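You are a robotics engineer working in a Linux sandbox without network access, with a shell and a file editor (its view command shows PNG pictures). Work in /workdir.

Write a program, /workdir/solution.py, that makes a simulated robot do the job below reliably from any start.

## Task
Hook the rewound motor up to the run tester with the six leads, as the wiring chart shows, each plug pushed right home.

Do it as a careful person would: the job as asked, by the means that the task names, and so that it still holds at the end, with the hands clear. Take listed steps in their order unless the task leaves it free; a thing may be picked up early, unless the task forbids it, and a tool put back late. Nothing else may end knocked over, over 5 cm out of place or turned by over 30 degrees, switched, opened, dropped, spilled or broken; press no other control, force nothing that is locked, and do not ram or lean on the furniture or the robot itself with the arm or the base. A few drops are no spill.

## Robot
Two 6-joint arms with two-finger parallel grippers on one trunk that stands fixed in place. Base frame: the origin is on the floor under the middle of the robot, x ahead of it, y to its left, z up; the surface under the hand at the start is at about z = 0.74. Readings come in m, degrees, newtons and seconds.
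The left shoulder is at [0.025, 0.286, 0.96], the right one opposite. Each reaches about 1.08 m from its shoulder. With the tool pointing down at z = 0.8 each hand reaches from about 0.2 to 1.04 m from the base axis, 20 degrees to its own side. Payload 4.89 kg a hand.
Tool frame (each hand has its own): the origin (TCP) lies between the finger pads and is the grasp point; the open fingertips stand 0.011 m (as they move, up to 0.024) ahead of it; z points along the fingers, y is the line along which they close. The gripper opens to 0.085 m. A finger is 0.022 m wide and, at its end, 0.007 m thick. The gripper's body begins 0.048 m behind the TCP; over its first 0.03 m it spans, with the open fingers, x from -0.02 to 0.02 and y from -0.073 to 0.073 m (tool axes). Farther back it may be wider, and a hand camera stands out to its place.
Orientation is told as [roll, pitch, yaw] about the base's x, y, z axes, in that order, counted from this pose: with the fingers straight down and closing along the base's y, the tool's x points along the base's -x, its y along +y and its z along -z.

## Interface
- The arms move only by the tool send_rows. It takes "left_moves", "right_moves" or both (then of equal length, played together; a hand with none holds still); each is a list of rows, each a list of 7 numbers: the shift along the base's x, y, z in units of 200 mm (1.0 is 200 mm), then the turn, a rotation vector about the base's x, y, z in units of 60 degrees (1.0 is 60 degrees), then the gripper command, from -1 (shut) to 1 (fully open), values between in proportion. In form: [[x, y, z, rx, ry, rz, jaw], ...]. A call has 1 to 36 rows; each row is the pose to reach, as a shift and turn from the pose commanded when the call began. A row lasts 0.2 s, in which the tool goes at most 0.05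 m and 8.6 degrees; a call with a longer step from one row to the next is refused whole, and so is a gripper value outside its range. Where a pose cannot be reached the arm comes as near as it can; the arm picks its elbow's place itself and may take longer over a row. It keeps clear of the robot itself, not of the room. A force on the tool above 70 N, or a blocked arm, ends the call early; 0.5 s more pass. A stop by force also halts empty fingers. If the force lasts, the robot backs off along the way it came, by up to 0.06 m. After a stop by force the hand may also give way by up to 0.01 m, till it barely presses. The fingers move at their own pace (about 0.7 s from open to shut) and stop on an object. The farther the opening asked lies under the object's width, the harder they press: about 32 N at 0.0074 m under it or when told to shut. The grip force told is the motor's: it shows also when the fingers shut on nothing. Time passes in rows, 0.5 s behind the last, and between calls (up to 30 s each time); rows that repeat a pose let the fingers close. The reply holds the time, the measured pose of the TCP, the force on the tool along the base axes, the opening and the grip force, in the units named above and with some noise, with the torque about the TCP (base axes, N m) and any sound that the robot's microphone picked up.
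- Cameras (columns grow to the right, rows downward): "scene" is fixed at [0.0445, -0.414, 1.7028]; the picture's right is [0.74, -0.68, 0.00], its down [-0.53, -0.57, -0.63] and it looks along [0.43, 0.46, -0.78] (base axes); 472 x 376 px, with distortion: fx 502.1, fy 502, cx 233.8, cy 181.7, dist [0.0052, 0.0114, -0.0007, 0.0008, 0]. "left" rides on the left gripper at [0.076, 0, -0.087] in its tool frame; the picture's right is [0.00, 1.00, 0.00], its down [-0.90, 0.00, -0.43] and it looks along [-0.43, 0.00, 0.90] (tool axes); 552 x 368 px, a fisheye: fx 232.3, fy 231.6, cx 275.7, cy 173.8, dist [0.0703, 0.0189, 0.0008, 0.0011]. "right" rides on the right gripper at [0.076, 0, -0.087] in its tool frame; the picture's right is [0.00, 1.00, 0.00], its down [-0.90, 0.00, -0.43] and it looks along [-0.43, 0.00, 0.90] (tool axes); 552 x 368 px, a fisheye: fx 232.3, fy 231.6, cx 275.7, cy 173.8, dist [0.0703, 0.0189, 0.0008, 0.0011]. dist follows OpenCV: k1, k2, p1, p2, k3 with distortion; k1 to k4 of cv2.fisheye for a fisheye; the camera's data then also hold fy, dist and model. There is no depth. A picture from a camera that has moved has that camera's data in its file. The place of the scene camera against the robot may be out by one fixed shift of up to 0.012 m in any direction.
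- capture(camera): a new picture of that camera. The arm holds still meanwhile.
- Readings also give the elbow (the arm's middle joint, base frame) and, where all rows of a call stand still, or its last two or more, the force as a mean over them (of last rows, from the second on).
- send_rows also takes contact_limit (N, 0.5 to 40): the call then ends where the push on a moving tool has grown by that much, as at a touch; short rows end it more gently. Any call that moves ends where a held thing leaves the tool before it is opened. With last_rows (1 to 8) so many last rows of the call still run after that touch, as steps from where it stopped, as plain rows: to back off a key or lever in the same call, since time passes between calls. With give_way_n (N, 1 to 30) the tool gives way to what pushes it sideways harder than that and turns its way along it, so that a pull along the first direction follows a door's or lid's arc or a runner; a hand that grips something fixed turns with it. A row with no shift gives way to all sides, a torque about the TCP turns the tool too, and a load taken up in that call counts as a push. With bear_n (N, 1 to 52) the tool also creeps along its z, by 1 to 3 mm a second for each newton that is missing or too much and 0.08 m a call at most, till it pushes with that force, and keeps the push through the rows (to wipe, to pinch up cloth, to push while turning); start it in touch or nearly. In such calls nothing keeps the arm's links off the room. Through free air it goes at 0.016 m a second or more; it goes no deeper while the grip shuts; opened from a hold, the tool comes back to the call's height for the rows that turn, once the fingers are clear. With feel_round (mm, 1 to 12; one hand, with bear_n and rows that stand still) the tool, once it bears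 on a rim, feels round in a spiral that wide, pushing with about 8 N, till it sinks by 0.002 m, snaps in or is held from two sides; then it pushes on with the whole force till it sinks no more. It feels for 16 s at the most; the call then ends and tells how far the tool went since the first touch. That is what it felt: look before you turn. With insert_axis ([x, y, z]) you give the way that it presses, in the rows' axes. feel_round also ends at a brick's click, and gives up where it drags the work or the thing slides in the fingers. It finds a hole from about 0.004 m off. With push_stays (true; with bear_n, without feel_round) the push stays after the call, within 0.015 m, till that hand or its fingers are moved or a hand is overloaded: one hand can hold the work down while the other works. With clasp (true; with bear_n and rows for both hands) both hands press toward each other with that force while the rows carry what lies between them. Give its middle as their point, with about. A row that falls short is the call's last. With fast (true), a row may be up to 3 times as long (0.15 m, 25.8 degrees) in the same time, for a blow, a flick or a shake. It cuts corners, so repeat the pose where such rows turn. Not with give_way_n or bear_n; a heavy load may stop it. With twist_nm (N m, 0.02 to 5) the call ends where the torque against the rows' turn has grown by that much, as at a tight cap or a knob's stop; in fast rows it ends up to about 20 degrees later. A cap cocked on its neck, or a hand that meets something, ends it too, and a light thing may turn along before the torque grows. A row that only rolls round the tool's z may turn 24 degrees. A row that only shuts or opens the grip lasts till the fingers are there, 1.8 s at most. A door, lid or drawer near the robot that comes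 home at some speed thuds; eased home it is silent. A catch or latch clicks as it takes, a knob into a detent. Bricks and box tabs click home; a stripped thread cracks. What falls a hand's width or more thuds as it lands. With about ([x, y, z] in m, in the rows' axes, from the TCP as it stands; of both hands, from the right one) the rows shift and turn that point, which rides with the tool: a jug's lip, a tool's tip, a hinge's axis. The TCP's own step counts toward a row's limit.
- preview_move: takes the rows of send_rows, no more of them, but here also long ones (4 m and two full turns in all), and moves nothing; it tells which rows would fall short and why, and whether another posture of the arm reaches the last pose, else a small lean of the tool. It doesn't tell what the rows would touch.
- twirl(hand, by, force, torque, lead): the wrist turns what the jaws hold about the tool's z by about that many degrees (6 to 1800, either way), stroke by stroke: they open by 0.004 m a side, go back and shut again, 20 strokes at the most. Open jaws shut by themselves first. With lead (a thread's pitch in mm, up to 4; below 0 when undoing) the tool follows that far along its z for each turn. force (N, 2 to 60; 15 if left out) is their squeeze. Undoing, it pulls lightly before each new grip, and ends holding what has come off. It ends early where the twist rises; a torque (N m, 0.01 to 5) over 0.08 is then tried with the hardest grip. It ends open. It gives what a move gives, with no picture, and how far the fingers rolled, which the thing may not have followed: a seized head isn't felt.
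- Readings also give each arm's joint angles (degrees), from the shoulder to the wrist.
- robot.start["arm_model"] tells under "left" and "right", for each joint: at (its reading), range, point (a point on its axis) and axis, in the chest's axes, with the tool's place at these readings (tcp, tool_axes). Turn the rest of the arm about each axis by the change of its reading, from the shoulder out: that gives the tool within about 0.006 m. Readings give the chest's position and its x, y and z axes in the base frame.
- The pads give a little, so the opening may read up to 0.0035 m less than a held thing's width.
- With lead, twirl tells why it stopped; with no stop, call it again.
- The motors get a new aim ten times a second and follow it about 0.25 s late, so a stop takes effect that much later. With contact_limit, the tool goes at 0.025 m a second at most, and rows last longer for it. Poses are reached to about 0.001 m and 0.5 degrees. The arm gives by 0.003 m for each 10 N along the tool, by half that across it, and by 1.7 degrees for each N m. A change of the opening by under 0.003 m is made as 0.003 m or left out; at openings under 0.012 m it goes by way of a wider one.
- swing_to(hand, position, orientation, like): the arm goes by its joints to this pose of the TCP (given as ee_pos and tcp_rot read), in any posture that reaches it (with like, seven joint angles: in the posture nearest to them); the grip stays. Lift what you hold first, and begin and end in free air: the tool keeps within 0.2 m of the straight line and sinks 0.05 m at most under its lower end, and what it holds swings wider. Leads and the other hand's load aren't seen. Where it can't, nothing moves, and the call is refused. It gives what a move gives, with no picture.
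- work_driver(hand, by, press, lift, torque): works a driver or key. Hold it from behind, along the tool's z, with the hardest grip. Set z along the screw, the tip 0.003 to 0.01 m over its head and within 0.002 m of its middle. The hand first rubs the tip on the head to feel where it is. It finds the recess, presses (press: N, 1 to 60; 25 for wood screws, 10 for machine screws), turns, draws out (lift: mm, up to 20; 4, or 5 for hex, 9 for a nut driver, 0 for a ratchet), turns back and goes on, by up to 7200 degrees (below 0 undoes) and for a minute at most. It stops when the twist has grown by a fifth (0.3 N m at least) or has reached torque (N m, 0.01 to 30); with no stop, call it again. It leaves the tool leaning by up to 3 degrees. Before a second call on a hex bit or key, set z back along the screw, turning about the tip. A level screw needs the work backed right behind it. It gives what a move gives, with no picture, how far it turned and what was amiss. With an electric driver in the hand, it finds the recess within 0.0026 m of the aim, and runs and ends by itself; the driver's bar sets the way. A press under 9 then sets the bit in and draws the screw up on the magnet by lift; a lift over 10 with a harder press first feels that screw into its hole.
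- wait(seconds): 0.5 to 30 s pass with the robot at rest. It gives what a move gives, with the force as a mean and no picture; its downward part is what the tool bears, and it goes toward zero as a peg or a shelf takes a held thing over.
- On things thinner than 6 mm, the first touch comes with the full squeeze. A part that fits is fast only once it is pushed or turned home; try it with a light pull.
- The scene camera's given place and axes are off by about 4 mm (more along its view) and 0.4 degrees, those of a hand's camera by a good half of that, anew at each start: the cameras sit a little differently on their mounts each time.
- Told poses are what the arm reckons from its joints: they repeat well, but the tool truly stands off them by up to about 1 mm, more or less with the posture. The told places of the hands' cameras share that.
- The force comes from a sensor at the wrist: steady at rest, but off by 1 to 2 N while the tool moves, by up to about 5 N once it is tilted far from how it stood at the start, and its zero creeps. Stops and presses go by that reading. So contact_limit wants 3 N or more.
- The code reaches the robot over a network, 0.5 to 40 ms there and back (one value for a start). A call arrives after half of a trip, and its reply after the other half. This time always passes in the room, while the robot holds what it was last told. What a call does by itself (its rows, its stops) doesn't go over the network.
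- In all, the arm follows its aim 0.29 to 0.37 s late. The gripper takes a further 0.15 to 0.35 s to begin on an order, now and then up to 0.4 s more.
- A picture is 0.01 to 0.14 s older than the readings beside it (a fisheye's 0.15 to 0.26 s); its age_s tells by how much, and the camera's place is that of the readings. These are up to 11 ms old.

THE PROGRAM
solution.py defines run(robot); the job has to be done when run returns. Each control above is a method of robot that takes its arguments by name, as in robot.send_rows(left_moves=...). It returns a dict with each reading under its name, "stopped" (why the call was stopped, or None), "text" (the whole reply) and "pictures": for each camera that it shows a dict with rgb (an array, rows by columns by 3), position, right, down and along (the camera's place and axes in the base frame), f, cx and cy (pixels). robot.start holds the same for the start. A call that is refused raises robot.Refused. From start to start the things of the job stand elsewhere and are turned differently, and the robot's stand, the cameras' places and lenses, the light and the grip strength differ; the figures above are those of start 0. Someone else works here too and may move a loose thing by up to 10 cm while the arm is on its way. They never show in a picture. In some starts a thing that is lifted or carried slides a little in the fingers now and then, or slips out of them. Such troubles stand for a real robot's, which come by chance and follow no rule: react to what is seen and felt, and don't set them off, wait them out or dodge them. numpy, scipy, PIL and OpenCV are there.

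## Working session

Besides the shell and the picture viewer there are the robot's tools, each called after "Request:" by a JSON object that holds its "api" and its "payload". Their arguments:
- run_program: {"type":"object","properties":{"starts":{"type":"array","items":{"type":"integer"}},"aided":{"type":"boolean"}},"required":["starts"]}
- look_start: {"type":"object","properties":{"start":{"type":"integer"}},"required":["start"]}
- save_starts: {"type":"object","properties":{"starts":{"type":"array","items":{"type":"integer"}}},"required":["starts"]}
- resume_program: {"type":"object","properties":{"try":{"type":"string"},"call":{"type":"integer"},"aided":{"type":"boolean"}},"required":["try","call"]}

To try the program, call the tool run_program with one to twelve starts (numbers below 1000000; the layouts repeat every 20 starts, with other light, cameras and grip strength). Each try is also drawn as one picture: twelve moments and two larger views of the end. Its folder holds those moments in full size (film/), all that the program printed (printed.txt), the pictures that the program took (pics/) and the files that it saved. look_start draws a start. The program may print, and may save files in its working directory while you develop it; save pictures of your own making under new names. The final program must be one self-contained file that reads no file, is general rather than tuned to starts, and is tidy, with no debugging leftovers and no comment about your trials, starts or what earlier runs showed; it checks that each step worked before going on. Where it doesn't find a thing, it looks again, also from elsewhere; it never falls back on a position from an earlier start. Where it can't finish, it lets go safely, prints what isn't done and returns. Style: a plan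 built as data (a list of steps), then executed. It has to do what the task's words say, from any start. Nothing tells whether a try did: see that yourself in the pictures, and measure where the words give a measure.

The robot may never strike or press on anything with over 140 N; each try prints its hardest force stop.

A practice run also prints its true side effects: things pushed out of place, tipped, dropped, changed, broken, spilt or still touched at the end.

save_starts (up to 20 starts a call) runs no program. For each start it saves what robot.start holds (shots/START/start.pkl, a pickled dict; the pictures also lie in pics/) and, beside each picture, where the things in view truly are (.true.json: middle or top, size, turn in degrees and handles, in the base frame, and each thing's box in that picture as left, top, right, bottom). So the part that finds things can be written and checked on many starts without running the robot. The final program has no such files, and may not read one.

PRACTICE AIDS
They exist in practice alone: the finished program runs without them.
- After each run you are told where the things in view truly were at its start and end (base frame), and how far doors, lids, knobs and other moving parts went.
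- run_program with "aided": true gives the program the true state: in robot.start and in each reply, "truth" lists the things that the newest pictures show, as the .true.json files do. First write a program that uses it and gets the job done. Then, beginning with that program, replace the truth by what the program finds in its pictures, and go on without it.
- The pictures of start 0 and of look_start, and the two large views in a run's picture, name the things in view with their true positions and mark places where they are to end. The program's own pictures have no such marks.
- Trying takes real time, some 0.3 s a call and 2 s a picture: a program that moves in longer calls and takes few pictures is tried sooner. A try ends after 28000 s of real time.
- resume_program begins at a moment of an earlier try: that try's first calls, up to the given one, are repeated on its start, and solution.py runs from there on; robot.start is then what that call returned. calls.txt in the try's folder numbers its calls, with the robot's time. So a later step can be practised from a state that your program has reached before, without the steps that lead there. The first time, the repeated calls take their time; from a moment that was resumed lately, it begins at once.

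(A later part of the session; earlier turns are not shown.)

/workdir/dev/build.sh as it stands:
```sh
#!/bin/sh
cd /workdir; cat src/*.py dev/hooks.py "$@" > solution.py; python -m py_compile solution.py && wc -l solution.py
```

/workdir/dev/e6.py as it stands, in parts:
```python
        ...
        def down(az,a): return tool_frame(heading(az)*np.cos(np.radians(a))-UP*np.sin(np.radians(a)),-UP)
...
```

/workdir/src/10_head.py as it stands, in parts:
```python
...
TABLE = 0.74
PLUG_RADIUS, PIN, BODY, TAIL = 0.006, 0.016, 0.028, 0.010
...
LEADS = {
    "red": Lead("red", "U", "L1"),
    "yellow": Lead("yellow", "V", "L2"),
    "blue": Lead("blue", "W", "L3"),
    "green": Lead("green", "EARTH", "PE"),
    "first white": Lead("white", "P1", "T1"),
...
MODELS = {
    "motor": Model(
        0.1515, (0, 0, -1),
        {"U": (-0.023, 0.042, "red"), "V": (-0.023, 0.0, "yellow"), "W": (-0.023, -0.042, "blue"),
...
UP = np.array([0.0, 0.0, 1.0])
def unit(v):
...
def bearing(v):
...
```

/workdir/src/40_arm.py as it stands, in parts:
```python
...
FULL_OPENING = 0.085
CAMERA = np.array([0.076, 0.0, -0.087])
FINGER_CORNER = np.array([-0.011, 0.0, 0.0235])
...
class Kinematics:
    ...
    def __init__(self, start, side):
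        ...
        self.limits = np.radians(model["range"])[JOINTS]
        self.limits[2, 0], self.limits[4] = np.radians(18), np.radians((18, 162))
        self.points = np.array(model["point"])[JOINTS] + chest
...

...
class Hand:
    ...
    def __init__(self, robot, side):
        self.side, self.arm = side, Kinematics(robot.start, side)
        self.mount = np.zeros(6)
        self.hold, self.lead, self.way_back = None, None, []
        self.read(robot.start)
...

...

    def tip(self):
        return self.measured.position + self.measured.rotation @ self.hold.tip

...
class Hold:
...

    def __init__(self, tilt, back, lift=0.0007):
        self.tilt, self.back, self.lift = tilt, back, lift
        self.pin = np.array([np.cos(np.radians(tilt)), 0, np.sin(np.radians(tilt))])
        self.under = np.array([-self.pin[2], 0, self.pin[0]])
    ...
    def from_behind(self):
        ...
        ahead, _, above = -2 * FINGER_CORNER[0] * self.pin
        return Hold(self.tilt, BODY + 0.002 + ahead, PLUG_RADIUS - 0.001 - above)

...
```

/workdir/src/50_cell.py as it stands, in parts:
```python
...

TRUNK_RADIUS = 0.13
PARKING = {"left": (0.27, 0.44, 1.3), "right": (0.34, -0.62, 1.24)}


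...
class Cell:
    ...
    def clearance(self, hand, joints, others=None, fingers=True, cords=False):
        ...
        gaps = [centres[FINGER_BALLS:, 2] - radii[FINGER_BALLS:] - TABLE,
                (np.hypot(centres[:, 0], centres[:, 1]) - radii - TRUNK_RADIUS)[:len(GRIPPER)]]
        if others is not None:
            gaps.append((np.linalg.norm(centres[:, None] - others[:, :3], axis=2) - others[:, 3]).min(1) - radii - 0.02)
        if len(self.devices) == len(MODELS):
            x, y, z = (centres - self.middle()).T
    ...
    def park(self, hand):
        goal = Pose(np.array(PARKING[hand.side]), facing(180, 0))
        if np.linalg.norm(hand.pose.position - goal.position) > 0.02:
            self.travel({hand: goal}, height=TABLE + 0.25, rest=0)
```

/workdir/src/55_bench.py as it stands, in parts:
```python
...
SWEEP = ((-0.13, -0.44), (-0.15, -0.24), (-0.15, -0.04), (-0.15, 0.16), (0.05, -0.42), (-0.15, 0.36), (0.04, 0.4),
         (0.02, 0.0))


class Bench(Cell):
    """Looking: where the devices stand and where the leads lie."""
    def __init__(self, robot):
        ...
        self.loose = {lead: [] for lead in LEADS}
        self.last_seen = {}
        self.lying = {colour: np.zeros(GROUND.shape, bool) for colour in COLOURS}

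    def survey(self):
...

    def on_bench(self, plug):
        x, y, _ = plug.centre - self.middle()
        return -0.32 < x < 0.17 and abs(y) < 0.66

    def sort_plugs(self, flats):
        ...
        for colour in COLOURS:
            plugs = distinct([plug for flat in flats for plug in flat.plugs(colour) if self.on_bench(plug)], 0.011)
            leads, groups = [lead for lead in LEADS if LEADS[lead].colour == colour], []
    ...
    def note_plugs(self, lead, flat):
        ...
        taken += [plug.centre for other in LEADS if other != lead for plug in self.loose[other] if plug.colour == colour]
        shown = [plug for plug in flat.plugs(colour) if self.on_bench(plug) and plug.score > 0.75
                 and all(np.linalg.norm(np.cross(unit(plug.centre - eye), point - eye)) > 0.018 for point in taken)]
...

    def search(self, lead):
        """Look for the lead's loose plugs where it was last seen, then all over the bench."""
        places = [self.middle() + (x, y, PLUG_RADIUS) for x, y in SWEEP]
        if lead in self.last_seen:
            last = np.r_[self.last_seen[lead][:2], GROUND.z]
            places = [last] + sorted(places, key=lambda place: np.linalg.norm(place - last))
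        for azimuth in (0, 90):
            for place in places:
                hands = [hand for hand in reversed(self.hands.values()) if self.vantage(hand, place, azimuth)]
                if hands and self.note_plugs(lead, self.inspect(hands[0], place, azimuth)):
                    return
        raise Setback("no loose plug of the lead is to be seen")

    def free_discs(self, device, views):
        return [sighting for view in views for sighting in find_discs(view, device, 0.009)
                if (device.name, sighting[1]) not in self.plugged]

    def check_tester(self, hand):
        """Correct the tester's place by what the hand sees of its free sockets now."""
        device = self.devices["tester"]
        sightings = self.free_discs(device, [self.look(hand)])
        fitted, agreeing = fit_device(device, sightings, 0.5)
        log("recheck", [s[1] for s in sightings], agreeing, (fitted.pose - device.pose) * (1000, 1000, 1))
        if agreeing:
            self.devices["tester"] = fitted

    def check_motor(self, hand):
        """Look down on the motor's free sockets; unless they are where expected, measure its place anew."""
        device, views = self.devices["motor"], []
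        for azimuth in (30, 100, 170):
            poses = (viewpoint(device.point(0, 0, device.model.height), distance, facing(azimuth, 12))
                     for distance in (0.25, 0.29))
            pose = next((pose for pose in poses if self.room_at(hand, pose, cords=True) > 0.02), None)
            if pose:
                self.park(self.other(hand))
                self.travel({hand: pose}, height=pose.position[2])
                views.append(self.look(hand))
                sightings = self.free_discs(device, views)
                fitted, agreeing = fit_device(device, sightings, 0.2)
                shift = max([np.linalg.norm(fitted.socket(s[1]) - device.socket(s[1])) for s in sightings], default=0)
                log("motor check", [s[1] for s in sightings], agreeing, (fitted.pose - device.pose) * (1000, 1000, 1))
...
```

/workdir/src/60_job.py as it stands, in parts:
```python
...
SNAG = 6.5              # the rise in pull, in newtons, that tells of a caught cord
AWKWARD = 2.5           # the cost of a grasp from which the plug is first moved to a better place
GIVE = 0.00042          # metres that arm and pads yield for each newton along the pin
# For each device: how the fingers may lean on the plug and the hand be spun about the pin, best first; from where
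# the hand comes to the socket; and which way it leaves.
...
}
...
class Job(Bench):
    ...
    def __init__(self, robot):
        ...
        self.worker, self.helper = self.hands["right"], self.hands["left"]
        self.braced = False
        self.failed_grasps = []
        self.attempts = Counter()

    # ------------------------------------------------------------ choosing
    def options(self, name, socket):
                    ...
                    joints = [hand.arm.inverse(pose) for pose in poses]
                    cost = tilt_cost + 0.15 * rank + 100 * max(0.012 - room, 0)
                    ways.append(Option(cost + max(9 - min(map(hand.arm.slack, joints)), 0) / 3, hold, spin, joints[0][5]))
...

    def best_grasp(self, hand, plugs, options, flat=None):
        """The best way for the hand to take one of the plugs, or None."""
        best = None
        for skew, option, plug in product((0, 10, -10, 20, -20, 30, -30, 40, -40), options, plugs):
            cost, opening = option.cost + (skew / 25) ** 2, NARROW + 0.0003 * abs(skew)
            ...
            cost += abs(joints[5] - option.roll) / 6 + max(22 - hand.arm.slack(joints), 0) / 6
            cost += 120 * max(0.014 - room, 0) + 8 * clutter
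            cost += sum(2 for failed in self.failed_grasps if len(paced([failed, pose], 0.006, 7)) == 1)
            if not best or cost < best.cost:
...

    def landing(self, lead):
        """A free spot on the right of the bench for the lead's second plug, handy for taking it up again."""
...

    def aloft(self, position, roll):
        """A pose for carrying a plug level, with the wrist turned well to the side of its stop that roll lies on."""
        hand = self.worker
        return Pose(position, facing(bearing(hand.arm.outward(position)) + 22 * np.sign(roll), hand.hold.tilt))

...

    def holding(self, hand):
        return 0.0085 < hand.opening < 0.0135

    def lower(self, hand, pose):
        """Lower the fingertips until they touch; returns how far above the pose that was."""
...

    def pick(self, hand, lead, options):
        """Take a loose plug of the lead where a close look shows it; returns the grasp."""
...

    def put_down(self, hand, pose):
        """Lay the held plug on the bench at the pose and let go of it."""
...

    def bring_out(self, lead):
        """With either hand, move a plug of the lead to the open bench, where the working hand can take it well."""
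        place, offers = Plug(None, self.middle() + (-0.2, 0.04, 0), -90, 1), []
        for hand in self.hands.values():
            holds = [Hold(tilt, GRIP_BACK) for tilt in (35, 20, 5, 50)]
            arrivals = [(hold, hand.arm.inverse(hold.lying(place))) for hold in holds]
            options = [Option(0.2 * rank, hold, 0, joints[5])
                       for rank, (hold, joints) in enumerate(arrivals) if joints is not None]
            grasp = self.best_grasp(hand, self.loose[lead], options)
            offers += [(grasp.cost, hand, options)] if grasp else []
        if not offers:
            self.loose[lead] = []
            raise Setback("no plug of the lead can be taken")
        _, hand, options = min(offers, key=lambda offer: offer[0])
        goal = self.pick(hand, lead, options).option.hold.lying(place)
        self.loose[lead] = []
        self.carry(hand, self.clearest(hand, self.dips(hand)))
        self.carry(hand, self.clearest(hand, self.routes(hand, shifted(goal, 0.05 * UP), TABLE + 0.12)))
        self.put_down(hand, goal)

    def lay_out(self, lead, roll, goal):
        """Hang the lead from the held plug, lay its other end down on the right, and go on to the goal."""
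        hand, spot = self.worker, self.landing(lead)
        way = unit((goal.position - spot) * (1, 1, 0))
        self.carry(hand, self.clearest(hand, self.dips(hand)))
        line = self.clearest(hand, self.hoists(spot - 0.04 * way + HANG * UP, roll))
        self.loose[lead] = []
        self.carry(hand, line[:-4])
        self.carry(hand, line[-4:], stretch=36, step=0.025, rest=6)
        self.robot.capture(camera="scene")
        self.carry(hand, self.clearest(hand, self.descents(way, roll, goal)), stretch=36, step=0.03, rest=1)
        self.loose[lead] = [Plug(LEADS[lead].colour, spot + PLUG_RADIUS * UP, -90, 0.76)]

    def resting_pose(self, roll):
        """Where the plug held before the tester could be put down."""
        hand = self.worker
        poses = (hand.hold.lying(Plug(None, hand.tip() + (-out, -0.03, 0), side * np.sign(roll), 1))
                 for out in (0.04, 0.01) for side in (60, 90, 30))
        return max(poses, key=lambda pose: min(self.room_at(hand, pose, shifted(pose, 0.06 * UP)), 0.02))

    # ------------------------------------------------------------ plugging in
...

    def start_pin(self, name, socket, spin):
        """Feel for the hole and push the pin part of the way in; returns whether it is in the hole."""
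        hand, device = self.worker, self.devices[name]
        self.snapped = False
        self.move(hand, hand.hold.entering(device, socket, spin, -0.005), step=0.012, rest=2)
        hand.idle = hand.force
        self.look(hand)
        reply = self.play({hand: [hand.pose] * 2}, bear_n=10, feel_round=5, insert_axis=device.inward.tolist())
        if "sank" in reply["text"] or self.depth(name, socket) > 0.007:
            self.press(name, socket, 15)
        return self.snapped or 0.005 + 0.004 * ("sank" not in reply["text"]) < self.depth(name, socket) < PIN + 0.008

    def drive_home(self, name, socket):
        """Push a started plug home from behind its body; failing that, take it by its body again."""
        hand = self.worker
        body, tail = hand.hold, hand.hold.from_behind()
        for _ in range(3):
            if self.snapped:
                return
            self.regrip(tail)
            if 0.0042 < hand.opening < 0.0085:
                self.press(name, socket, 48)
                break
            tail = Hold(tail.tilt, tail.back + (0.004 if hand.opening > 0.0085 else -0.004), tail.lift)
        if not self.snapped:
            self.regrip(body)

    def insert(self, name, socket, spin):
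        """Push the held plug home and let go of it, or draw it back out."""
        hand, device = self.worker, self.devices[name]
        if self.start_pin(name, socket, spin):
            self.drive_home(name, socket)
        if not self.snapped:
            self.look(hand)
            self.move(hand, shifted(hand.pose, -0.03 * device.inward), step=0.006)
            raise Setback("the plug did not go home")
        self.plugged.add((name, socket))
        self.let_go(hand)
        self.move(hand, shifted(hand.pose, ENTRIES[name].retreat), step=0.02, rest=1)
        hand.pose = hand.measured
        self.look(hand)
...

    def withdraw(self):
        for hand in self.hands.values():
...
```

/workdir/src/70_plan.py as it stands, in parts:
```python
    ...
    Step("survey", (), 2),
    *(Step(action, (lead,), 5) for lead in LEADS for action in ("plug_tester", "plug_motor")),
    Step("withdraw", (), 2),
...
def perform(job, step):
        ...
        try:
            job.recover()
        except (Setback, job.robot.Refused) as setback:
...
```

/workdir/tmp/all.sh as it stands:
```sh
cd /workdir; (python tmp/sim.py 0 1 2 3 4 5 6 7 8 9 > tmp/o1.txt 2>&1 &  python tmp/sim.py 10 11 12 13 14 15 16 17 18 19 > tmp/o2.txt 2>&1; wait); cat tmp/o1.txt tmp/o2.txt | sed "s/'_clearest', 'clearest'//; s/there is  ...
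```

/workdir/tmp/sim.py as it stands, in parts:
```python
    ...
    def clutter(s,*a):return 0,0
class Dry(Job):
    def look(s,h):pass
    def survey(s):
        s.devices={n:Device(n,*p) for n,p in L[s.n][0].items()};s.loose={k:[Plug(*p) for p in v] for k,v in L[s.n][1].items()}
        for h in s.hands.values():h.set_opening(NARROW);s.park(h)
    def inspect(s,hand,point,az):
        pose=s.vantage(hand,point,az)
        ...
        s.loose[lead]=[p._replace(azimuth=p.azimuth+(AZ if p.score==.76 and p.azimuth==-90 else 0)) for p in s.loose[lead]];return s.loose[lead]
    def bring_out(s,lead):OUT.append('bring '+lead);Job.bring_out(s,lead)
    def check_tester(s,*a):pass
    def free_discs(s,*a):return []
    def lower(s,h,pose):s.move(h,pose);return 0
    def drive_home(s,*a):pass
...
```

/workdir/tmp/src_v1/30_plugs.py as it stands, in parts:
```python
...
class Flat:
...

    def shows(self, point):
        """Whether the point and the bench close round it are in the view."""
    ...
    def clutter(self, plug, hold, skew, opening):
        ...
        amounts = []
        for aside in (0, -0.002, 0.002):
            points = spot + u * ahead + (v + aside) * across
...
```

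```bash
cd /workdir; python - <<'EOF'
def edit(p,*pairs):
    s=open(p).read()
    for a,b in pairs:
        assert s.count(a)==1,(p,a,s.count(a))
        s=s.replace(a,b)
    open(p,'w').write(s)
def between(p,a,b,new):
    s=open(p).read();i=s.index(a);j=s.index(b,i) if b else len(s)
    open(p,'w').write(s[:i]+new+s[j:])

edit('src/30_plugs.py',
('''    def shows(self, point):''','''    def cords(self, colour):
        """Straight stretches of cord of that colour with free bench on both sides, told as if they were plugs."""
        ridge, found = self.grid.blur(self.maps[colour], 0.001), []
        points = self.grid.points()[(ridge > 0.5) & self.bench][::9]
        for azimuth in range(0, 180, 15) if len(points) else ():
            along = points[:, None] + np.outer(np.arange(-0.012, 0.0121, 0.004), heading(azimuth))
            beside = [self.grid.read(self.busy + ~self.seen, along + side * gap * heading(azimuth + 90))
                      for side in (-1, 1) for gap in (0.007, 0.011, 0.015, 0.019)]
            scores = self.grid.read(ridge, along).min(1) - 4 * np.mean(beside, axis=(0, 2))
            found += [Plug(colour, point, azimuth, score) for point, score in zip(points, scores) if score > 0.35]
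        return distinct(found, 0.012)

    def shows(self, point):'''),
('for aside in (0, -0.002, 0.002):','for aside in (0, -0.002, 0.002, -0.0033, 0.0033):'))

edit('src/40_arm.py',
('self.limits[2, 0], self.limits[4] = np.radians(18), np.radians((18, 162))','self.limits[2], self.limits[4] = np.radians((18, 158)), np.radians((18, 162))'),
('''        self.mount = np.zeros(6)
''','''        self.parking = Pose(np.array(PARKING[side]), facing(180, 0))
        self.parked = self.arm.balls(self.arm.inverse(self.parking))
        self.mount = np.zeros(6)
'''),
('''CAMERA = np.array''','''PARKING = {"left": (0.2, 0.3, 1.4), "right": (0.34, -0.62, 1.24)}
CAMERA = np.array'''),
('''    def __init__(self, tilt, back, lift=0.0007):
        self.tilt, self.back, self.lift = tilt, back, lift
''','''    def __init__(self, tilt, back, lift=0.0007, widths=(0.0085, 0.0135)):
        self.tilt, self.back, self.lift, self.widths = tilt, back, lift, widths
'''),
('''PLUG_RADIUS - 0.001 - above)''','''PLUG_RADIUS - 0.001 - above, (0.0042, 0.0085))'''),
('''    def tip(self):''','''    def holding(self):
        return bool(self.hold) and self.hold.widths[0] < self.opening < self.hold.widths[1]

    def tip(self):'''))

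edit('src/50_cell.py',
('''PARKING = {"left": (0.27, 0.44, 1.3), "right": (0.34, -0.62, 1.24)}
''',''),
('''        if others is not None:
            gaps.append((np.linalg.norm(centres[:, None] - others[:, :3], axis=2) - others[:, 3]).min(1) - radii - 0.02)
''','''        others = self.other(hand).parked if others is None else others
        gaps.append((np.linalg.norm(centres[:, None] - others[:, :3], axis=2) - others[:, 3]).min(1) - radii - 0.02)
'''),
('''        goal = Pose(np.array(PARKING[hand.side]), facing(180, 0))
        if np.linalg.norm(hand.pose.position - goal.position) > 0.02:
            self.travel({hand: goal}, height=TABLE + 0.25, rest=0)''','''        if np.linalg.norm(hand.pose.position - hand.parking.position) > 0.02:
            self.travel({hand: hand.parking}, height=TABLE + 0.25, rest=0)'''))

p='src/55_bench.py'
edit(p,('''         (0.02, 0.0))
''','''         (0.02, 0.0))
# From where a device is looked at once plugs stand in it: (azimuth, tilt) of the hand.
LOOKS = {"motor": ((30, 12), (100, 12), (170, 12)), "tester": ((0, 35), (-50, 25), (50, 25))}
'''))
between(p,'    def search(self, lead):',None,'''    def search(self, lead):
        """Look for the lead's loose plugs where it was last seen, then all over the bench; returns whether one shows."""
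        places = [self.middle() + (x, y, PLUG_RADIUS) for x, y in SWEEP]
        if lead in self.last_seen:
            last = np.r_[self.last_seen[lead][:2], GROUND.z]
            places = [last] + sorted(places, key=lambda place: np.linalg.norm(place - last))
        self.searches += 1
        azimuth = 90 * (self.searches % 2)
        for place in places:
            hands = [hand for hand in reversed(self.hands.values()) if self.vantage(hand, place, azimuth)]
            if hands and self.note_plugs(lead, self.inspect(hands[0], place, azimuth)):
                return True
        return False

    def free_bench(self, lead):
        """A map of the distance from the cords of other colours."""
        others = np.any([lying for colour, lying in self.lying.items() if colour != LEADS[lead].colour], axis=0)
        return cv2.distanceTransform((~others).astype(np.uint8), cv2.DIST_L2, 5) * GROUND.step

    def bare_cord(self, lead, avoid):
        """The spot where the lead's cord lies most in the open, away from the spots to avoid; or None."""
        lying = self.lying[LEADS[lead].colour] & self.on_bench(GROUND.points())
        points = GROUND.points()[lying]
        worth = np.minimum(self.free_bench(lead)[lying], 0.04)
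        worth += 0.4 * np.min([np.minimum(device.distance(points), 0.1) for device in self.devices.values()], axis=0)
        worth -= 0.15 * np.linalg.norm((points - self.last_seen.get(lead, self.middle()))[:, :2], axis=1)
        for spot, radius in avoid:
            worth[np.linalg.norm((points - spot)[:, :2], axis=1) < radius] = -np.inf
        return points[np.argmax(worth)] if np.isfinite(worth).any() else None

    def free_discs(self, device, views):
        return [sighting for view in views for sighting in find_discs(view, device, 0.009)
                if (device.name, sighting[1]) not in self.plugged]

    def correct(self, hand, name):
        """Correct a device's place by what the hand sees of its free sockets now; returns whether it sees any."""
        device = self.devices[name]
        sightings = self.free_discs(device, [self.look(hand)])
        self.devices[name], agreeing = fit_device(device, sightings, 0.5)
        log("recheck", [s[1] for s in sightings], agreeing, (self.devices[name].pose - device.pose) * (1000, 1000, 1))
        return agreeing > 0

    def check(self, hand, name):
        """Look at a device's free sockets; unless they are where expected, find its place anew from several sides."""
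        device, views = self.devices[name], []
        target = device.point(0, 0, device.model.height) - 0.03 * device.inward * (1, 1, 0)
        for azimuth, tilt in LOOKS[name]:
            poses = (viewpoint(target, distance, facing(azimuth, tilt)) for distance in (0.25, 0.29))
            pose = next((pose for pose in poses if self.room_at(hand, pose, cords=True) > 0.02), None)
            if pose:
                self.park(self.other(hand))
                self.travel({hand: pose}, height=pose.position[2])
                views.append(self.look(hand))
                sightings = self.free_discs(device, views)
                fitted, agreeing = fit_device(device, sightings, 0.2)
                log("check", name, [s[1] for s in sightings], agreeing, (fitted.pose - device.pose) * (1000, 1000, 1))
                if agreeing and max(np.linalg.norm(fitted.socket(s[1]) - device.socket(s[1])) for s in sightings) < 0.002:
                    return
        if views:
            self.devices[name] = fitted if agreeing >= 2 else locate_device(name, views) or device
''')
edit(p,('''    def on_bench(self, plug):
        x, y, _ = plug.centre - self.middle()
        return -0.32 < x < 0.17 and abs(y) < 0.66
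''','''    def on_bench(self, points):
        x, y, _ = np.moveaxis(points - self.middle(), -1, 0)
        return (-0.32 < x) & (x < 0.17) & (np.abs(y) < 0.66)
'''),('for plug in flat.plugs(colour) if self.on_bench(plug)], 0.011)','for plug in flat.plugs(colour) if self.on_bench(plug.centre)], 0.011)'),
('if self.on_bench(plug) and plug.score','if self.on_bench(plug.centre) and plug.score'),
('''        self.last_seen = {}
''','''        self.last_seen = {}
        self.searches = 0
'''))

p='src/60_job.py'
edit(p,('''AWKWARD = 2.5           # the cost of a grasp from which the plug is first moved to a better place
''','''AWKWARD = 2.5           # the cost of a grasp from which the plug is first moved to a better place
SKEWS = (0, 10, -10, 20, -20, 30, -30, 40, -40)
'''),
('''        self.attempts = Counter()
''','''        self.failed_entries = Counter()
        self.troubles = Counter()
        self.aim = dict.fromkeys(MODELS, 0.0)
'''),
('cost = tilt_cost + 0.15 * rank + 100 * max(0.012 - room, 0)','cost = tilt_cost + 0.15 * rank + 100 * max(0.012 - room, 0) + 0.7 * self.failed_entries[socket, tilt]'),
('def best_grasp(self, hand, plugs, options, flat=None):','def best_grasp(self, hand, plugs, options, flat=None, skews=SKEWS):'),
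('product((0, 10, -10, 20, -20, 30, -30, 40, -40), options, plugs)','product(skews, options, plugs)'))
between(p,'    def landing(self, lead):','    def aloft(','''    def free_spot(self, lead, xs, ys, best):
        """The spot of that range where a plug of the lead would lie free and handy, its pin to the right."""
        free, hold = self.free_bench(lead), Hold(max(ENTRIES["motor"].tilts), GRIP_BACK)
        outlet = self.devices["tester"].socket(LEADS[lead].tester)

        def cost(offset):
            spot = self.middle() + (*offset, PLUG_RADIUS)
            gap = GROUND.read(free, spot + np.outer((-0.01, 0.02), heading(90))).min()
            room = self.room_at(self.worker, hold.lying(Plug(None, spot, -90, 1)))
            return (max(0.05 - gap, 0) + 2 * max(np.linalg.norm(spot - outlet) - SPAN, 0) + max(0.03 - room, 0)
                    + 0.15 * np.linalg.norm(np.subtract(offset, best)))

        offset = min(product(np.arange(*xs, 0.015), np.arange(*ys, 0.015)), key=cost)
        log("spot", np.array(offset), round(cost(offset), 3))
        return Plug(LEADS[lead].colour, self.middle() + (*offset, PLUG_RADIUS), -90, 0.76)

    def right_spot(self, lead):
        return self.free_spot(lead, (-0.175, -0.07), (-0.49, -0.39), (-0.13, -0.45))

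    def front_spot(self, lead):
        return self.free_spot(lead, (-0.215, -0.16), (-0.05, 0.09), (-0.2, 0.04))

''')
between(p,'    def holding(self, hand):','    def lower(','')
between(p,'    def pick(self, hand, lead, options):','    def put_down(','''    def close_grasp(self, hand, lead, options, limit):
        """The best way to take a plug of the lead as a close look shows it; None if its cost is over the limit."""
        limit -= 1.2 * self.troubles[lead]
        grasp = self.best_grasp(hand, self.loose[lead], options)
        for _ in range(3):
            log("far cost", hand.side, grasp and round(grasp.cost - grasp.option.cost, 2))
            if not grasp or grasp.cost - grasp.option.cost > limit:
                return None
            expected = self.last_seen[lead] = grasp.plug.centre
            flat = self.inspect(hand, expected, grasp.plug.azimuth + grasp.skew)
            grasp = self.best_grasp(hand, self.note_plugs(lead, flat), options, flat)
            if grasp and np.linalg.norm(grasp.plug.centre - expected) < 0.06:
                log("grasp", hand.side, round(grasp.cost, 2), grasp.plug.centre[:2], round(grasp.plug.azimuth), "tilt", grasp.option.hold.tilt,
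                    "spin", grasp.option.spin, "skew", grasp.skew, flat.clutter(grasp.plug, grasp.option.hold, grasp.skew, grasp.opening))
                return grasp if grasp.cost - grasp.option.cost < limit + 2.5 else None
            grasp = grasp or self.best_grasp(hand, self.loose[lead], options)
        return None

    def pick(self, hand, lead, grasp):
        """Lower the fingers to the bench round a plug or a cord and shut them on it."""
        self.failed_grasps.append(grasp.pose)
        hand.set_opening(grasp.opening)
        self.travel({hand: shifted(grasp.pose, 0.06 * UP)}, rest=1)
        height = self.lower(hand, grasp.pose)
        log("touch", round(height * 1000, 1))
        if height > 0.003:
            self.set_fingers(hand, grasp.opening - 0.0055)
            height = self.lower(hand, grasp.pose)
            log("touch", round(height * 1000, 1))
        hand.hold, hand.lead = grasp.option.hold, lead
        if height < 0.0035:
            self.move(hand, shifted(hand.pose, 0.0008 * UP))
            self.set_fingers(hand, 0)
        if height >= 0.0035 or not hand.holding():
            self.let_go(hand)
            self.rise(hand)
            raise Setback("the fingers did not get the lead")
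        self.failed_grasps.pop()
        hand.way_back, hand.idle = [hand.pose], hand.force
        self.loose[lead] = [plug for plug in self.loose[lead] if plug is not grasp.plug]
        self.lying[LEADS[lead].colour][:] = False
        self.look(hand)

    def carry(self, hand, line, stretch=3, step=0.033, rest=0):
        """Follow the line with a lead, a stretch of rows at a time, as long as it stays held and its cord is free."""
        rows = paced([hand.pose, *line], step) + [line[-1]] * rest
        for first in range(0, len(rows), stretch):
            pull, part = hand.force, rows[first:first + stretch]
            reply = self.play({hand: part})
            if not hand.holding() or "left the tool" in reply["text"]:
                raise Setback("the lead slipped out of the fingers")
            if reply["stopped"] or max(np.linalg.norm(hand.force - pull), np.linalg.norm(hand.force - hand.idle) / 2.5) > SNAG:
                raise Setback("the cord is caught")
            if np.linalg.norm(hand.measured.position - part[-1].position) > 0.012:
                raise Setback("the %s hand did not arrive" % hand.side)
            hand.way_back += part

''')
between(p,'    def bring_out(self, lead):','    def resting_pose(','''    def bring_out(self, lead):
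        """With either hand, move a plug of the lead to the open bench; returns False if no plug can be taken."""
        offers = []
        for hand in self.hands.values():
            place = self.right_spot(lead) if hand is self.worker and self.plugged_ends(lead) else self.front_spot(lead)
            holds = [Hold(tilt, GRIP_BACK) for tilt in (35, 20, 5, 50)]
            options = [Option(0.2 * rank, hold, 0, hand.arm.inverse(hold.lying(place))[5])
                       for rank, hold in enumerate(holds) if self.room_at(hand, hold.lying(place)) > 0]
            grasp = self.best_grasp(hand, self.loose[lead], options)
            offers += [(grasp.cost, hand, place, options)] if grasp else []
        if not offers:
            return False
        _, hand, place, options = min(offers, key=lambda offer: offer[0])
        grasp = self.close_grasp(hand, lead, options, AWKWARD + 2.4)
        if not grasp:
            return False
        self.pick(hand, lead, grasp)
        self.loose[lead] = []
        goal = hand.hold.lying(place)
        self.carry(hand, self.clearest(hand, self.dips(hand)))
        self.carry(hand, self.clearest(hand, self.routes(hand, shifted(goal, 0.05 * UP), TABLE + 0.12)))
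        self.put_down(hand, goal)
        return True

    def cord_grasp(self, lead):
        """A hand and a way for it to take the lead by a bare stretch of its cord."""
        options = [Option(tilt / 20, Hold(tilt, BODY / 2, widths=(0.001, 0.0135)), 0, 0) for tilt in (4, 20)]
        outlets = [(self.devices["tester"].socket(LEADS[lead].tester), 0.14)] if self.plugged_ends(lead) else []
        tried = [(pose.position, 0.02) for pose in self.failed_grasps]
        for _ in range(5):
            spot = self.bare_cord(lead, outlets + tried)
            if spot is None:
                break
            tried.append((spot, 0.05))
            reach = options[0].hold.lying(Plug(None, spot, 180, 1))
            hand = self.worker if self.room_at(self.worker, shifted(reach, 0.15 * UP)) > 0.02 else self.helper
            if self.vantage(hand, spot, 180):
                flat = self.inspect(hand, spot, 180)
                cords = [cord._replace(azimuth=cord.azimuth + half) for cord in flat.cords(LEADS[lead].colour)
                         if np.linalg.norm(cord.centre - spot) < 0.05 for half in (0, 180)]
                grasp = self.best_grasp(hand, cords, options, flat, skews=(0,))
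                log("cord", hand.side, spot, len(cords), grasp and (round(grasp.cost, 2), grasp.plug))
                if grasp and grasp.cost < 5:
                    return hand, grasp
        raise Setback("no part of the lead can be taken")

    def tow(self, lead):
        """Take the lead by its cord and draw it out, so that a plug comes to lie on the open bench."""
        hand, grasp = self.cord_grasp(lead)
        self.pick(hand, lead, grasp)
        self.loose[lead] = []
        place = self.right_spot(lead) if hand is self.worker else self.front_spot(lead)
        if hand is self.worker and not self.plugged_ends(lead):
            roll = hand.joints[5]
            self.lay_out(lead, roll, self.aloft(self.middle() + (-0.17, -0.1, 0.1), roll))
        else:
            way = bearing(place.centre - hand.pose.position)
            rotation = yawed(hand.pose.rotation, np.clip(wrap(way + 180 - hand.hold.azimuth(hand.pose.rotation)), -20, 20))
            line = self.clearest(hand, self.routes(hand, Pose(place.centre + 0.08 * UP, rotation), TABLE + 0.1))
            if self.play({hand: paced([hand.pose, *line], 0.01)}, contact_limit=5)["stopped"]:
                self.move(hand, shifted(hand.pose, -0.03 * heading(way)), step=0.02)
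        below = Pose(np.r_[hand.pose.position[:2], grasp.pose.position[2]], hand.pose.rotation)
        if self.room_at(hand, below, cords=True) > 0:
            self.put_down(hand, below)
        else:
            self.let_go(hand)

    def lay_out(self, lead, roll, goal):
        """Hang the lead from the hand, lay its free end down on the right, and go on to the goal."""
        hand, place = self.worker, self.right_spot(lead)
        way = unit((goal.position - place.centre) * (1, 1, 0))
        self.carry(hand, self.clearest(hand, self.dips(hand)))
        line = self.clearest(hand, self.hoists(place.centre - 0.04 * way + (HANG - PLUG_RADIUS) * UP, roll))
        self.loose[lead] = []
        self.carry(hand, line[:-4])
        self.carry(hand, line[-4:], stretch=36, step=0.025, rest=6)
        self.robot.capture(camera="scene")
        self.carry(hand, self.clearest(hand, self.descents(way, roll, goal)), stretch=36, step=0.03, rest=1)
        self.loose[lead] = [place]

''')
between(p,'    def start_pin(','    def withdraw(','''    def start_pin(self, name, socket, spin):
        """Feel for the hole and push the pin part of the way in; returns whether it is in the hole."""
        hand, device = self.worker, self.devices[name]
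        across = device.face_axes[0]
        self.snapped = False
        self.move(hand, shifted(hand.hold.entering(device, socket, spin, -0.005), self.aim[name] * across), step=0.012, rest=2)
        hand.idle = hand.force
        self.look(hand)
        reply = self.play({hand: [hand.pose] * 2}, bear_n=10, feel_round=5, insert_axis=device.inward.tolist())
        sank = "sank" in reply["text"]
        if sank:
            self.aim[name] += 0.5 * (np.clip((hand.tip() - device.socket(socket)) @ across, -0.002, 0.002) - self.aim[name])
        if sank or self.depth(name, socket) > 0.007:
            self.press(name, socket, 15)
        return self.snapped or (0.005 if sank else 0.009) < self.depth(name, socket) < PIN + 0.008

    def drive_home(self, name, socket):
        """Push a started plug home from behind its body; failing that, take it by its body again."""
        hand = self.worker
        body, tail = hand.hold, hand.hold.from_behind()
        for _ in range(3):
            self.regrip(tail)
            if hand.holding():
                self.press(name, socket, 48)
                break
            change = 0.004 if hand.opening > tail.widths[0] else -0.004
            tail = Hold(tail.tilt, tail.back + change, tail.lift, tail.widths)
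        if not self.snapped:
            self.regrip(body)

    def insert(self, name, socket, spin):
        """Push the held plug home and let go of it, or draw it back out."""
        hand, device = self.worker, self.devices[name]
        if self.start_pin(name, socket, spin) and not self.snapped:
            self.drive_home(name, socket)
        if not self.snapped:
            self.look(hand)
            self.move(hand, shifted(hand.pose, -0.03 * device.inward), step=0.006)
            raise Setback("the plug did not go home")
        self.plugged.add((name, socket))
        self.let_go(hand)
        self.move(hand, shifted(hand.pose, ENTRIES[name].retreat), step=0.02, rest=1)
        hand.pose = hand.measured
        self.look(hand)

    def take(self, lead, name, socket):
        """Take a loose plug of the lead in a hold that suits the socket, after moving it to a better place if need be."""
        options = self.options(name, socket)
        for _ in range(4):
            found = self.loose[lead] or self.search(lead)
            grasp = self.close_grasp(self.worker, lead, options, AWKWARD)
            if grasp:
                self.pick(self.worker, lead, grasp)
                self.failed_entries[socket, grasp.option.hold.tilt] += 1
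                return grasp.option
            if self.loose[lead] or not found:
                log("BRING OUT")
                if not self.bring_out(lead):
                    log("TOW")
                    self.tow(lead)
                self.troubles[lead] = 0
        raise Setback("no plug of the lead can be taken")

    def plug_tester(self, lead):
        """Push one plug of the lead home in the tester, and leave the other lying handy on the right."""
        hand, socket = self.worker, LEADS[lead].tester
        if ("tester", socket) in self.plugged:
            return
        doubted, self.doubted = self.doubted, False
        if doubted:
            self.check(hand, "tester")
        _, hold, spin, roll = self.take(lead, "tester", socket)

        def at(depth):
            return hold.entering(self.devices["tester"], socket, spin, depth)

        self.lay_out(lead, roll, shifted(at(-STANDOFF), ENTRIES["tester"].approach))
        rest = self.resting_pose(roll)
        hand.way_back = [rest, shifted(rest, 0.05 * UP), hand.pose]
        if not self.correct(hand, "tester") and not doubted:
            self.doubted = True
            raise Setback("the tester is not where it was")
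        self.carry(hand, [at(-STANDOFF)], stretch=36, step=0.025)
        self.brace(socket, [at(-STANDOFF), at(PIN)])
        hand.pose = hand.measured
        self.correct(hand, "tester")
        self.insert("tester", socket, spin)
        self.troubles[lead] = 0
        self.unbrace()

    def plug_motor(self, lead):
        """Take the lead's other plug round to the motor and push it home there."""
        hand, socket = self.worker, LEADS[lead].motor
        if ("motor", socket) in self.plugged:
            return
        if not self.plugged_ends(lead):
            raise Setback("its other end is not in the tester")
        self.check(self.helper, "motor")
        _, hold, spin, _ = self.take(lead, "motor", socket)
        before = hold.entering(self.devices["motor"], socket, spin, -STANDOFF)
        self.carry(hand, self.clearest(hand, self.arches(hand, lead, before)), rest=2)
        hand.pose = hand.measured
        self.insert("motor", socket, spin)

    def recover(self, *leads):
        """After a setback: take the helping hand off the tester, and take any held plug back and put it down."""
        self.troubles.update(leads)
        self.unbrace()
        for hand in self.hands.values():
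            if hand.holding():
                self.move(hand, *hand.way_back[:0:-1], shifted(hand.way_back[0], 0.016 * UP), step=0.03)
            if hand.holding():
                self.put_down(hand, hand.way_back[0])
            elif hand.hold:
                self.let_go(hand)
                self.rise(hand)

''')
edit(p,('''        self.braced = False
        self.failed_grasps''','''        self.braced = self.doubted = False
        self.failed_grasps'''))
edit('src/70_plan.py',('job.recover()','job.recover(*step.arguments)'),('(lead,), 5)','(lead,), 7)'))
edit('tmp/sim.py',('    def check_tester(s,*a):pass\n','    def correct(s,*a):return True\n    def tow(s,lead):OUT.append("TOW "+lead);raise Setback("tow")\n'),
("OUT.append('bring '+lead);Job.bring_out(s,lead)","OUT.append('bring '+lead);return Job.bring_out(s,lead)"),
("    def free_discs(s,*a):return []\n","    def free_discs(s,*a):return []\n"),
("class Dry(Job):","def locate_device(*a):return None\nclass Dry(Job):"),(">9.5",">11"))
EOF
N=3 sh tmp/all.sh
```

```text
0 sim 735 s, cpu 8 s [] 
   UNREACH right ('plug_tester', ('first white',)) carry lay_out [ 0.386  -0.3611  1.32  ] [-66. -61. 108.  64.  37. 109.] 
   SETBACK ('plug_tester', ('first white',)) the right hand did not arrive in ['plug_tester', 'lay_out', 'carry']
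1 sim 807 s, cpu 10 s ['second white']
2 sim 809 s, cpu 9 s ['second white']
3 sim 808 s, cpu 10 s ['second white']
4 sim 805 s, cpu 11 s ['second white']
5 sim 809 s, cpu 8 s ['second white']
6 sim 810 s, cpu 9 s ['second white']
7 sim 802 s, cpu 9 s ['second white']
8 sim 807 s, cpu 10 s ['second white']
9 sim 837 s, cpu 11 s ['green', 'first white', 'second white']
10 sim 797 s, cpu 11 s ['second white']
11 sim 816 s, cpu 10 s ['second white']
12 sim 807 s, cpu 10 s ['second white']
13 sim 831 s, cpu 10 s ['first white', 'second white']
14 sim 785 s, cpu 7 s ['first white'] 
   UNREACH right ('plug_tester', ('first white',)) carry lay_out [ 0.3901 -0.3869  1.32  ] [-74. -61. 107.  57.  36. 104.] 
   SETBACK ('plug_tester', ('first white',)) the right hand did not arrive in ['plug_tester', 'lay_out', 'carry']
15 sim 810 s, cpu 8 s ['second white']
16 sim 780 s, cpu 7 s []
17 sim 819 s, cpu 9 s ['red', 'second white']
18 sim 740 s, cpu 10 s [] 
      from [ 52.  72.  25. 102.  73. 106.] 20 lines: IK 9/17 [-0.19  0.34  0.48] (([ 54,  44,  30, 105,  89, 179]), 0.0) 
   SETBACK ('plug_tester', ('second white',)) NCW for the right hand in ['plug_tester', 'lay_out', ]
19 sim 842 s, cpu 10 s ['first white', 'second white']
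```

```bash
cd /workdir; cat > dev/ed.py <<'EOF'
def edit(p,*pairs):
    p='/workdir/'+p;s=open(p).read()
    for a,b in pairs:
        assert s.count(a)==1,(p,a,s.count(a))
        s=s.replace(a,b)
    open(p,'w').write(s)
def between(p,a,b,new):
    p='/workdir/'+p;s=open(p).read();i=s.index(a);j=s.index(b,i) if b else len(s)
    open(p,'w').write(s[:i]+new+s[j:])
EOF
python - <<'EOF'
exec(open('/workdir/dev/ed.py').read())
edit('src/60_job.py',('+ 22 * np.sign(roll), hand.hold.tilt))','+ 22 * np.sign(roll), min(hand.hold.tilt, 42)))'),
('''            cost += 120 * max(0.014 - room, 0) + 8 * clutter
''','''            cost += 120 * max(0.014 - room, 0) + 8 * clutter + max(50 - np.degrees(joints[2]), 0) / 8
'''))
edit('src/50_cell.py',('''                (np.hypot(centres[:, 0], centres[:, 1]) - radii - TRUNK_RADIUS)[:len(GRIPPER)]]
''','''                (np.hypot(centres[:, 0], centres[:, 1]) - radii - TRUNK_RADIUS)[:len(GRIPPER)],
                np.linalg.norm((centres[-1:] - hand.arm.points[0])[:, :2], axis=1) - BASE_RADIUS]
'''),('TRUNK_RADIUS = 0.13\n','TRUNK_RADIUS = 0.13\nBASE_RADIUS = 0.15      # how near the wrist may come to the axis that the arm swings about\n'))
edit('tmp/sim.py',("s.devices={n:Device(n,*p) for n,p in L[s.n][0].items()};s.loose={k:[Plug(*p) for p in v] for k,v in L[s.n][1].items()}",
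"s.devices={n:Device(n,*p) for n,p in L[s.n%20][0].items()};s.loose={k:[Plug(*p) for p in v] for k,v in L[s.n%20][1].items()}\n        if s.n>=20:s.mix()"),
("    def inspect(s,","""    def mix(s):
        g=np.random.default_rng(s.n);mid=lambda i:np.mean([L[i][0][n][:2] for n in MODELS],axis=0)
        m=np.r_[mid(g.integers(20))[0],mid(g.integers(20))[1]]+g.uniform(-.015,.015,2)
        for n in MODELS:
            i=g.integers(20);p=np.array(L[i][0][n]);p[:2]+=m-mid(i);p[2]+=g.uniform(-3,3);s.devices[n]=Device(n,*p)
        for k in LEADS:
            i=g.integers(20);s.loose[k]=[Plug(p[0],p[1]+np.r_[m-mid(i),0],p[2]+g.uniform(-8,8),p[3]) for p in L[i][1][k]]
        global AZ
        AZ=g.uniform(-25,25)
    def inspect(s,"""))
EOF
cat > tmp/all.sh <<'EOF'
cd /workdir; a=${1:-0}; n=${2:-10}; (python tmp/sim.py $(seq $a $((a+n-1))) > tmp/o1.txt 2>&1 &  python tmp/sim.py $(seq $((a+n)) $((a+2*n-1))) > tmp/o2.txt 2>&1; wait); cat tmp/o1.txt tmp/o2.txt | sed "s/'_clearest', 'clearest'//; s/there is no clear way/NCW/; s/array//g; s/ sim [0-9]* s, cpu [0-9]* s//; s/'second white'/w2/g; s/'first white'/w1/g; s/'//g" | awk '/^[0-9]/{printf "%s ",$0;next}{print "\n"$0}'
EOF
N=2 sh tmp/all.sh 0 25; python - <<'EOF'
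import pickle,numpy as np
L=pickle.load(open('/workdir/tmp/lay.pkl','rb'))
print([tuple(np.mean([L[i][0][n][:2] for n in L[i][0]],axis=0).round(2).tolist()) for i in range(20)])
EOF
```

```text
0 [w2] 1 [w2] 2 [w2] 3 [w2] 4 [yellow, w2] 5 [w2] 6 [w2] 7 [w2] 8 [w2] 9 [green, w1, w2] 10 [w2] 11 [w2] 12 [w2] 13 [w1, w2] 14 [w1]  
      from [-56. -45. 107.  95.  62. 144.] 4 lines: IK 7/10 [-0.1  -0.27  0.22] (([  8,  -2, 159, 210,  99, 158]), 0.0) 

   SETBACK (plug_tester, (w1,)) NCW for the right hand in [plug_tester, lay_out, ]
15 [w2] 16 [w2] 17 [red, w2] 18 [w2] 19 [w1, w2] 20 [] 21 [w2] 22 [w2] 23 [w2] 24 [red, w1]  
      from [ 47.  28. 103. 114. 104. -38.] 20 lines: gap(all,i,noarm,nocord) [-0.004, 15.0, -0.004, -0.004] of 17 

   SETBACK (plug_tester, (w1,)) NCW for the right hand in [plug_tester, lay_out, ]
25 [w2] 26 [w2] 27 [w1, w2]  
      from [ 62.  61.  44. 105.  88.  94.] 20 lines: gap(all,i,noarm,nocord) [-0.013, 9.0, -0.013, -0.013] of 17 

   SETBACK (plug_tester, (w2,)) NCW for the right hand in [plug_tester, lay_out, ]
28 [w2] 29 [w2] 30 [w2] 31 [w2] 32 [w2] 33 [w2] 34 [w2] 35 [] 36 [w2] 37 [w2] 38 [w2] 39 [w2] 40 [w2] 41 [w2]  
   SETBACK (plug_tester, (w2,)) the socket is out of reach in [plug_tester, take, options]
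42 [w2] 43 [w2] 44 [] 45 [w2] 46 [w2] 47 [w2] 48 [w2] 49 [red] [(0.53, 0.05), (0.69, -0.02), (0.62, -0.05), (0.66, -0.0), (0.65, 0.09), (0.6, -0.05), (0.66, -0.05), (0.56, -0.01), (0.62, 0.03), (0.53, 0.05), (0.75, 0.03), (0.69, 0.08), (0.66, 0.09), (0.55, 0.04), (0.53, -0.0), (0.66, -0.02), (0.57, -0.02), (0.58, 0.01), (0.66, 0.04), (0.65, -0.06)]
```

```bash
cd /workdir; cat > dev/e11.py <<'EOF'
def run(robot):
    import re
    h=Hand(robot,'right');first=True
    for pan,lift,w1,w2 in product((0,30),(-35,-15,5,25),(170,200,230),(55,90,125)):
        q1=np.radians([pan,lift,140,w1,w2,0.]);qs=[h.joints+(q1-h.joints)*s for s in np.linspace(0,1,11)[1:]]
        es=list(range(142,165,1))
        for e in es:q=q1.copy();q[2]=np.radians(e);qs.append(q)
        ps=[h.arm.forward(q)[0] for q in qs]
        rows=[[*((p.position-h.pose.position)/.2).tolist(),*(np.degrees(turn_between(h.pose.rotation,p.rotation))/60).tolist(),1.] for p in ps]
        try:t=robot.preview_move(right_moves=rows)['text']
        except robot.Refused as e:t=str(e)
        log(pan,lift,w1,w2,t[:260].replace('\n',' '))
EOF
sh dev/build.sh dev/e11.py
```

```text
1613 solution.py
```

Request:
{"api": "run_program", "payload": {"starts": [0]}}

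```text
start 0: the program ran to its end; ended at 2 s after 72 calls; force stops 0; side effects: none; picture: runs/016_start0/film.png
truly, at the start (base frame, m): red lead middle [0.454, -0.227, 0.743]; red plug middle [0.393, -0.089, 0.746], turned 16.0 degrees; red plug middle [0.431, -0.077, 0.746], turned -165.0 degrees; yellow lead middle [0.382, 0.259, 0.743]; yellow plug middle [0.337, 0.118, 0.746], turned 34.0 degrees; yellow plug middle [0.316, 0.122, 0.746], turned 164.0 degrees; blue lead middle [0.61, -0.378, 0.742]; blue plug middle [0.46, -0.392, 0.746], turned -93.0 degrees; blue plug middle [0.461, -0.352, 0.746], turned 89.0 degrees; green lead middle [0.406, 0.149, 0.743]; green plug middle [0.455, 0.005, 0.746], turned 10.0 degrees; green plug middle [0.416, 0.001, 0.746], turned 9.0 degrees; white lead middle [0.399, -0.128, 0.742]; white plug middle [0.322, 0.002, 0.746], turned -157.0 degrees; white plug middle [0.358, 0.018, 0.746], turned 25.0 degrees; white lead middle [0.478, 0.408, 0.742]
truly, at the end (base frame, m): red lead middle [0.454, -0.227, 0.743]; red plug middle [0.393, -0.089, 0.746], turned 16.0 degrees; red plug middle [0.431, -0.077, 0.746], turned -165.0 degrees; yellow lead middle [0.382, 0.259, 0.743]; yellow plug middle [0.337, 0.118, 0.746], turned 34.0 degrees; yellow plug middle [0.316, 0.122, 0.746], turned 164.0 degrees; blue lead middle [0.61, -0.378, 0.742]; blue plug middle [0.46, -0.392, 0.746], turned -93.0 degrees; blue plug middle [0.461, -0.352, 0.746], turned 89.0 degrees; green lead middle [0.406, 0.149, 0.743]; green plug middle [0.455, 0.005, 0.746], turned 10.0 degrees; green plug middle [0.416, 0.001, 0.746], turned 9.0 degrees; white lead middle [0.399, -0.128, 0.742]; white plug middle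 [0.322, 0.002, 0.746], turned -157.0 degrees; white plug middle [0.358, 0.018, 0.746], turned 25.0 degrees; white lead middle [0.478, 0.408, 0.742]
```

```bash
cd /workdir; head -2 runs/016_start0/log.txt | cut -c1-400; python - <<'EOF'
import re
o=[]
for l in open('/workdir/runs/016_start0/log.txt'):
    m=re.match(r'\[.*?\] (\S+) (\S+) (\S+) (\S+) (.*)',l)
    if m:
        r=re.search(r'rows? (\d+)',m[5]);o.append('%s,%s,%s,%s:%s%s'%(*m.groups()[:4],142+int(r[1])-11 if r else '-','b' if 'body' in m[5] else ''))
print(' '.join(o))
EOF
```

```text
[    0s c0 t=0.0] 0 -35 170 55 right hand would fall short: row 28, 29, 30, 31, 32, 33 (row 28: the arm would meet the robot's body; short by 0.004 m and 0.0 degrees; no clear posture reaches the last pose from here; it does with the tool turned by [-11.0, 0.0, -10.0] degrees about the base
[    0s c0 t=0.0] 0 -35 170 90 right hand would fall short: row 28, 29, 30, 31, 32, 33 (row 28: the arm would meet the robot's body; short by 0.004 m and 0.0 degrees; no clear posture reaches the last pose from here; it does with the tool turned by [-11.0, 0.0, -10.0] degrees about the base
0,-35,170,55:159b 0,-35,170,90:159b 0,-35,170,125:159b 0,-35,200,55:159b 0,-35,200,90:159b 0,-35,200,125:159b 0,-35,230,55:159b 0,-35,230,90:159b 0,-35,230,125:159b 0,-15,170,55:160b 0,-15,170,90:160b 0,-15,170,125:160b 0,-15,200,55:160b 0,-15,200,90:160b 0,-15,200,125:160b 0,-15,230,55:160b 0,-15,230,90:160b 0,-15,230,125:160b 0,5,170,55:160b 0,5,170,90:160b 0,5,170,125:160b 0,5,200,55:160b 0,5,200,90:160b 0,5,200,125:160b 0,5,230,55:161b 0,5,230,90:161b 0,5,230,125:161b 0,25,170,55:160b 0,25,170,90:160b 0,25,170,125:160b 0,25,200,55:160b 0,25,200,90:160b 0,25,200,125:160b 0,25,230,55:161b 0,25,230,90:161b 0,25,230,125:161b 30,-35,170,55:159b 30,-35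,170,90:159b 30,-35,170,125:159b 30,-35,200,55:159b 30,-35,200,90:159b 30,-35,200,125:159b 30,-35,230,55:159b 30,-35,230,90:159b 30,-35,230,125:159b 30,-15,170,55:160b 30,-15,170,90:160b 30,-15,170,125:160b 30,-15,200,55:160b 30,-15,200,90:160b 30,-15,200,125:160b 30,-15,230,55:160b 30,-15,230,90:160b 30,-15,230,125:160b 30,5,170,55:159b 30,5,170,90:160b 30,5,170,125:160b 30,5,200,55:160b 30,5,200,90:160b 30,5,200,125:160b 30,5,230,55:161b 30,5,230,90:161b 30,5,230,125:161b 30,25,170,55:149b 30,25,170,90:152b 30,25,170,125:160b 30,25,200,55:160b 30,25,200,90:160b 30,25,200,125:160b 30,25,230,55:161b 30,25,230,90:161b 30,25,230,125:161b
```

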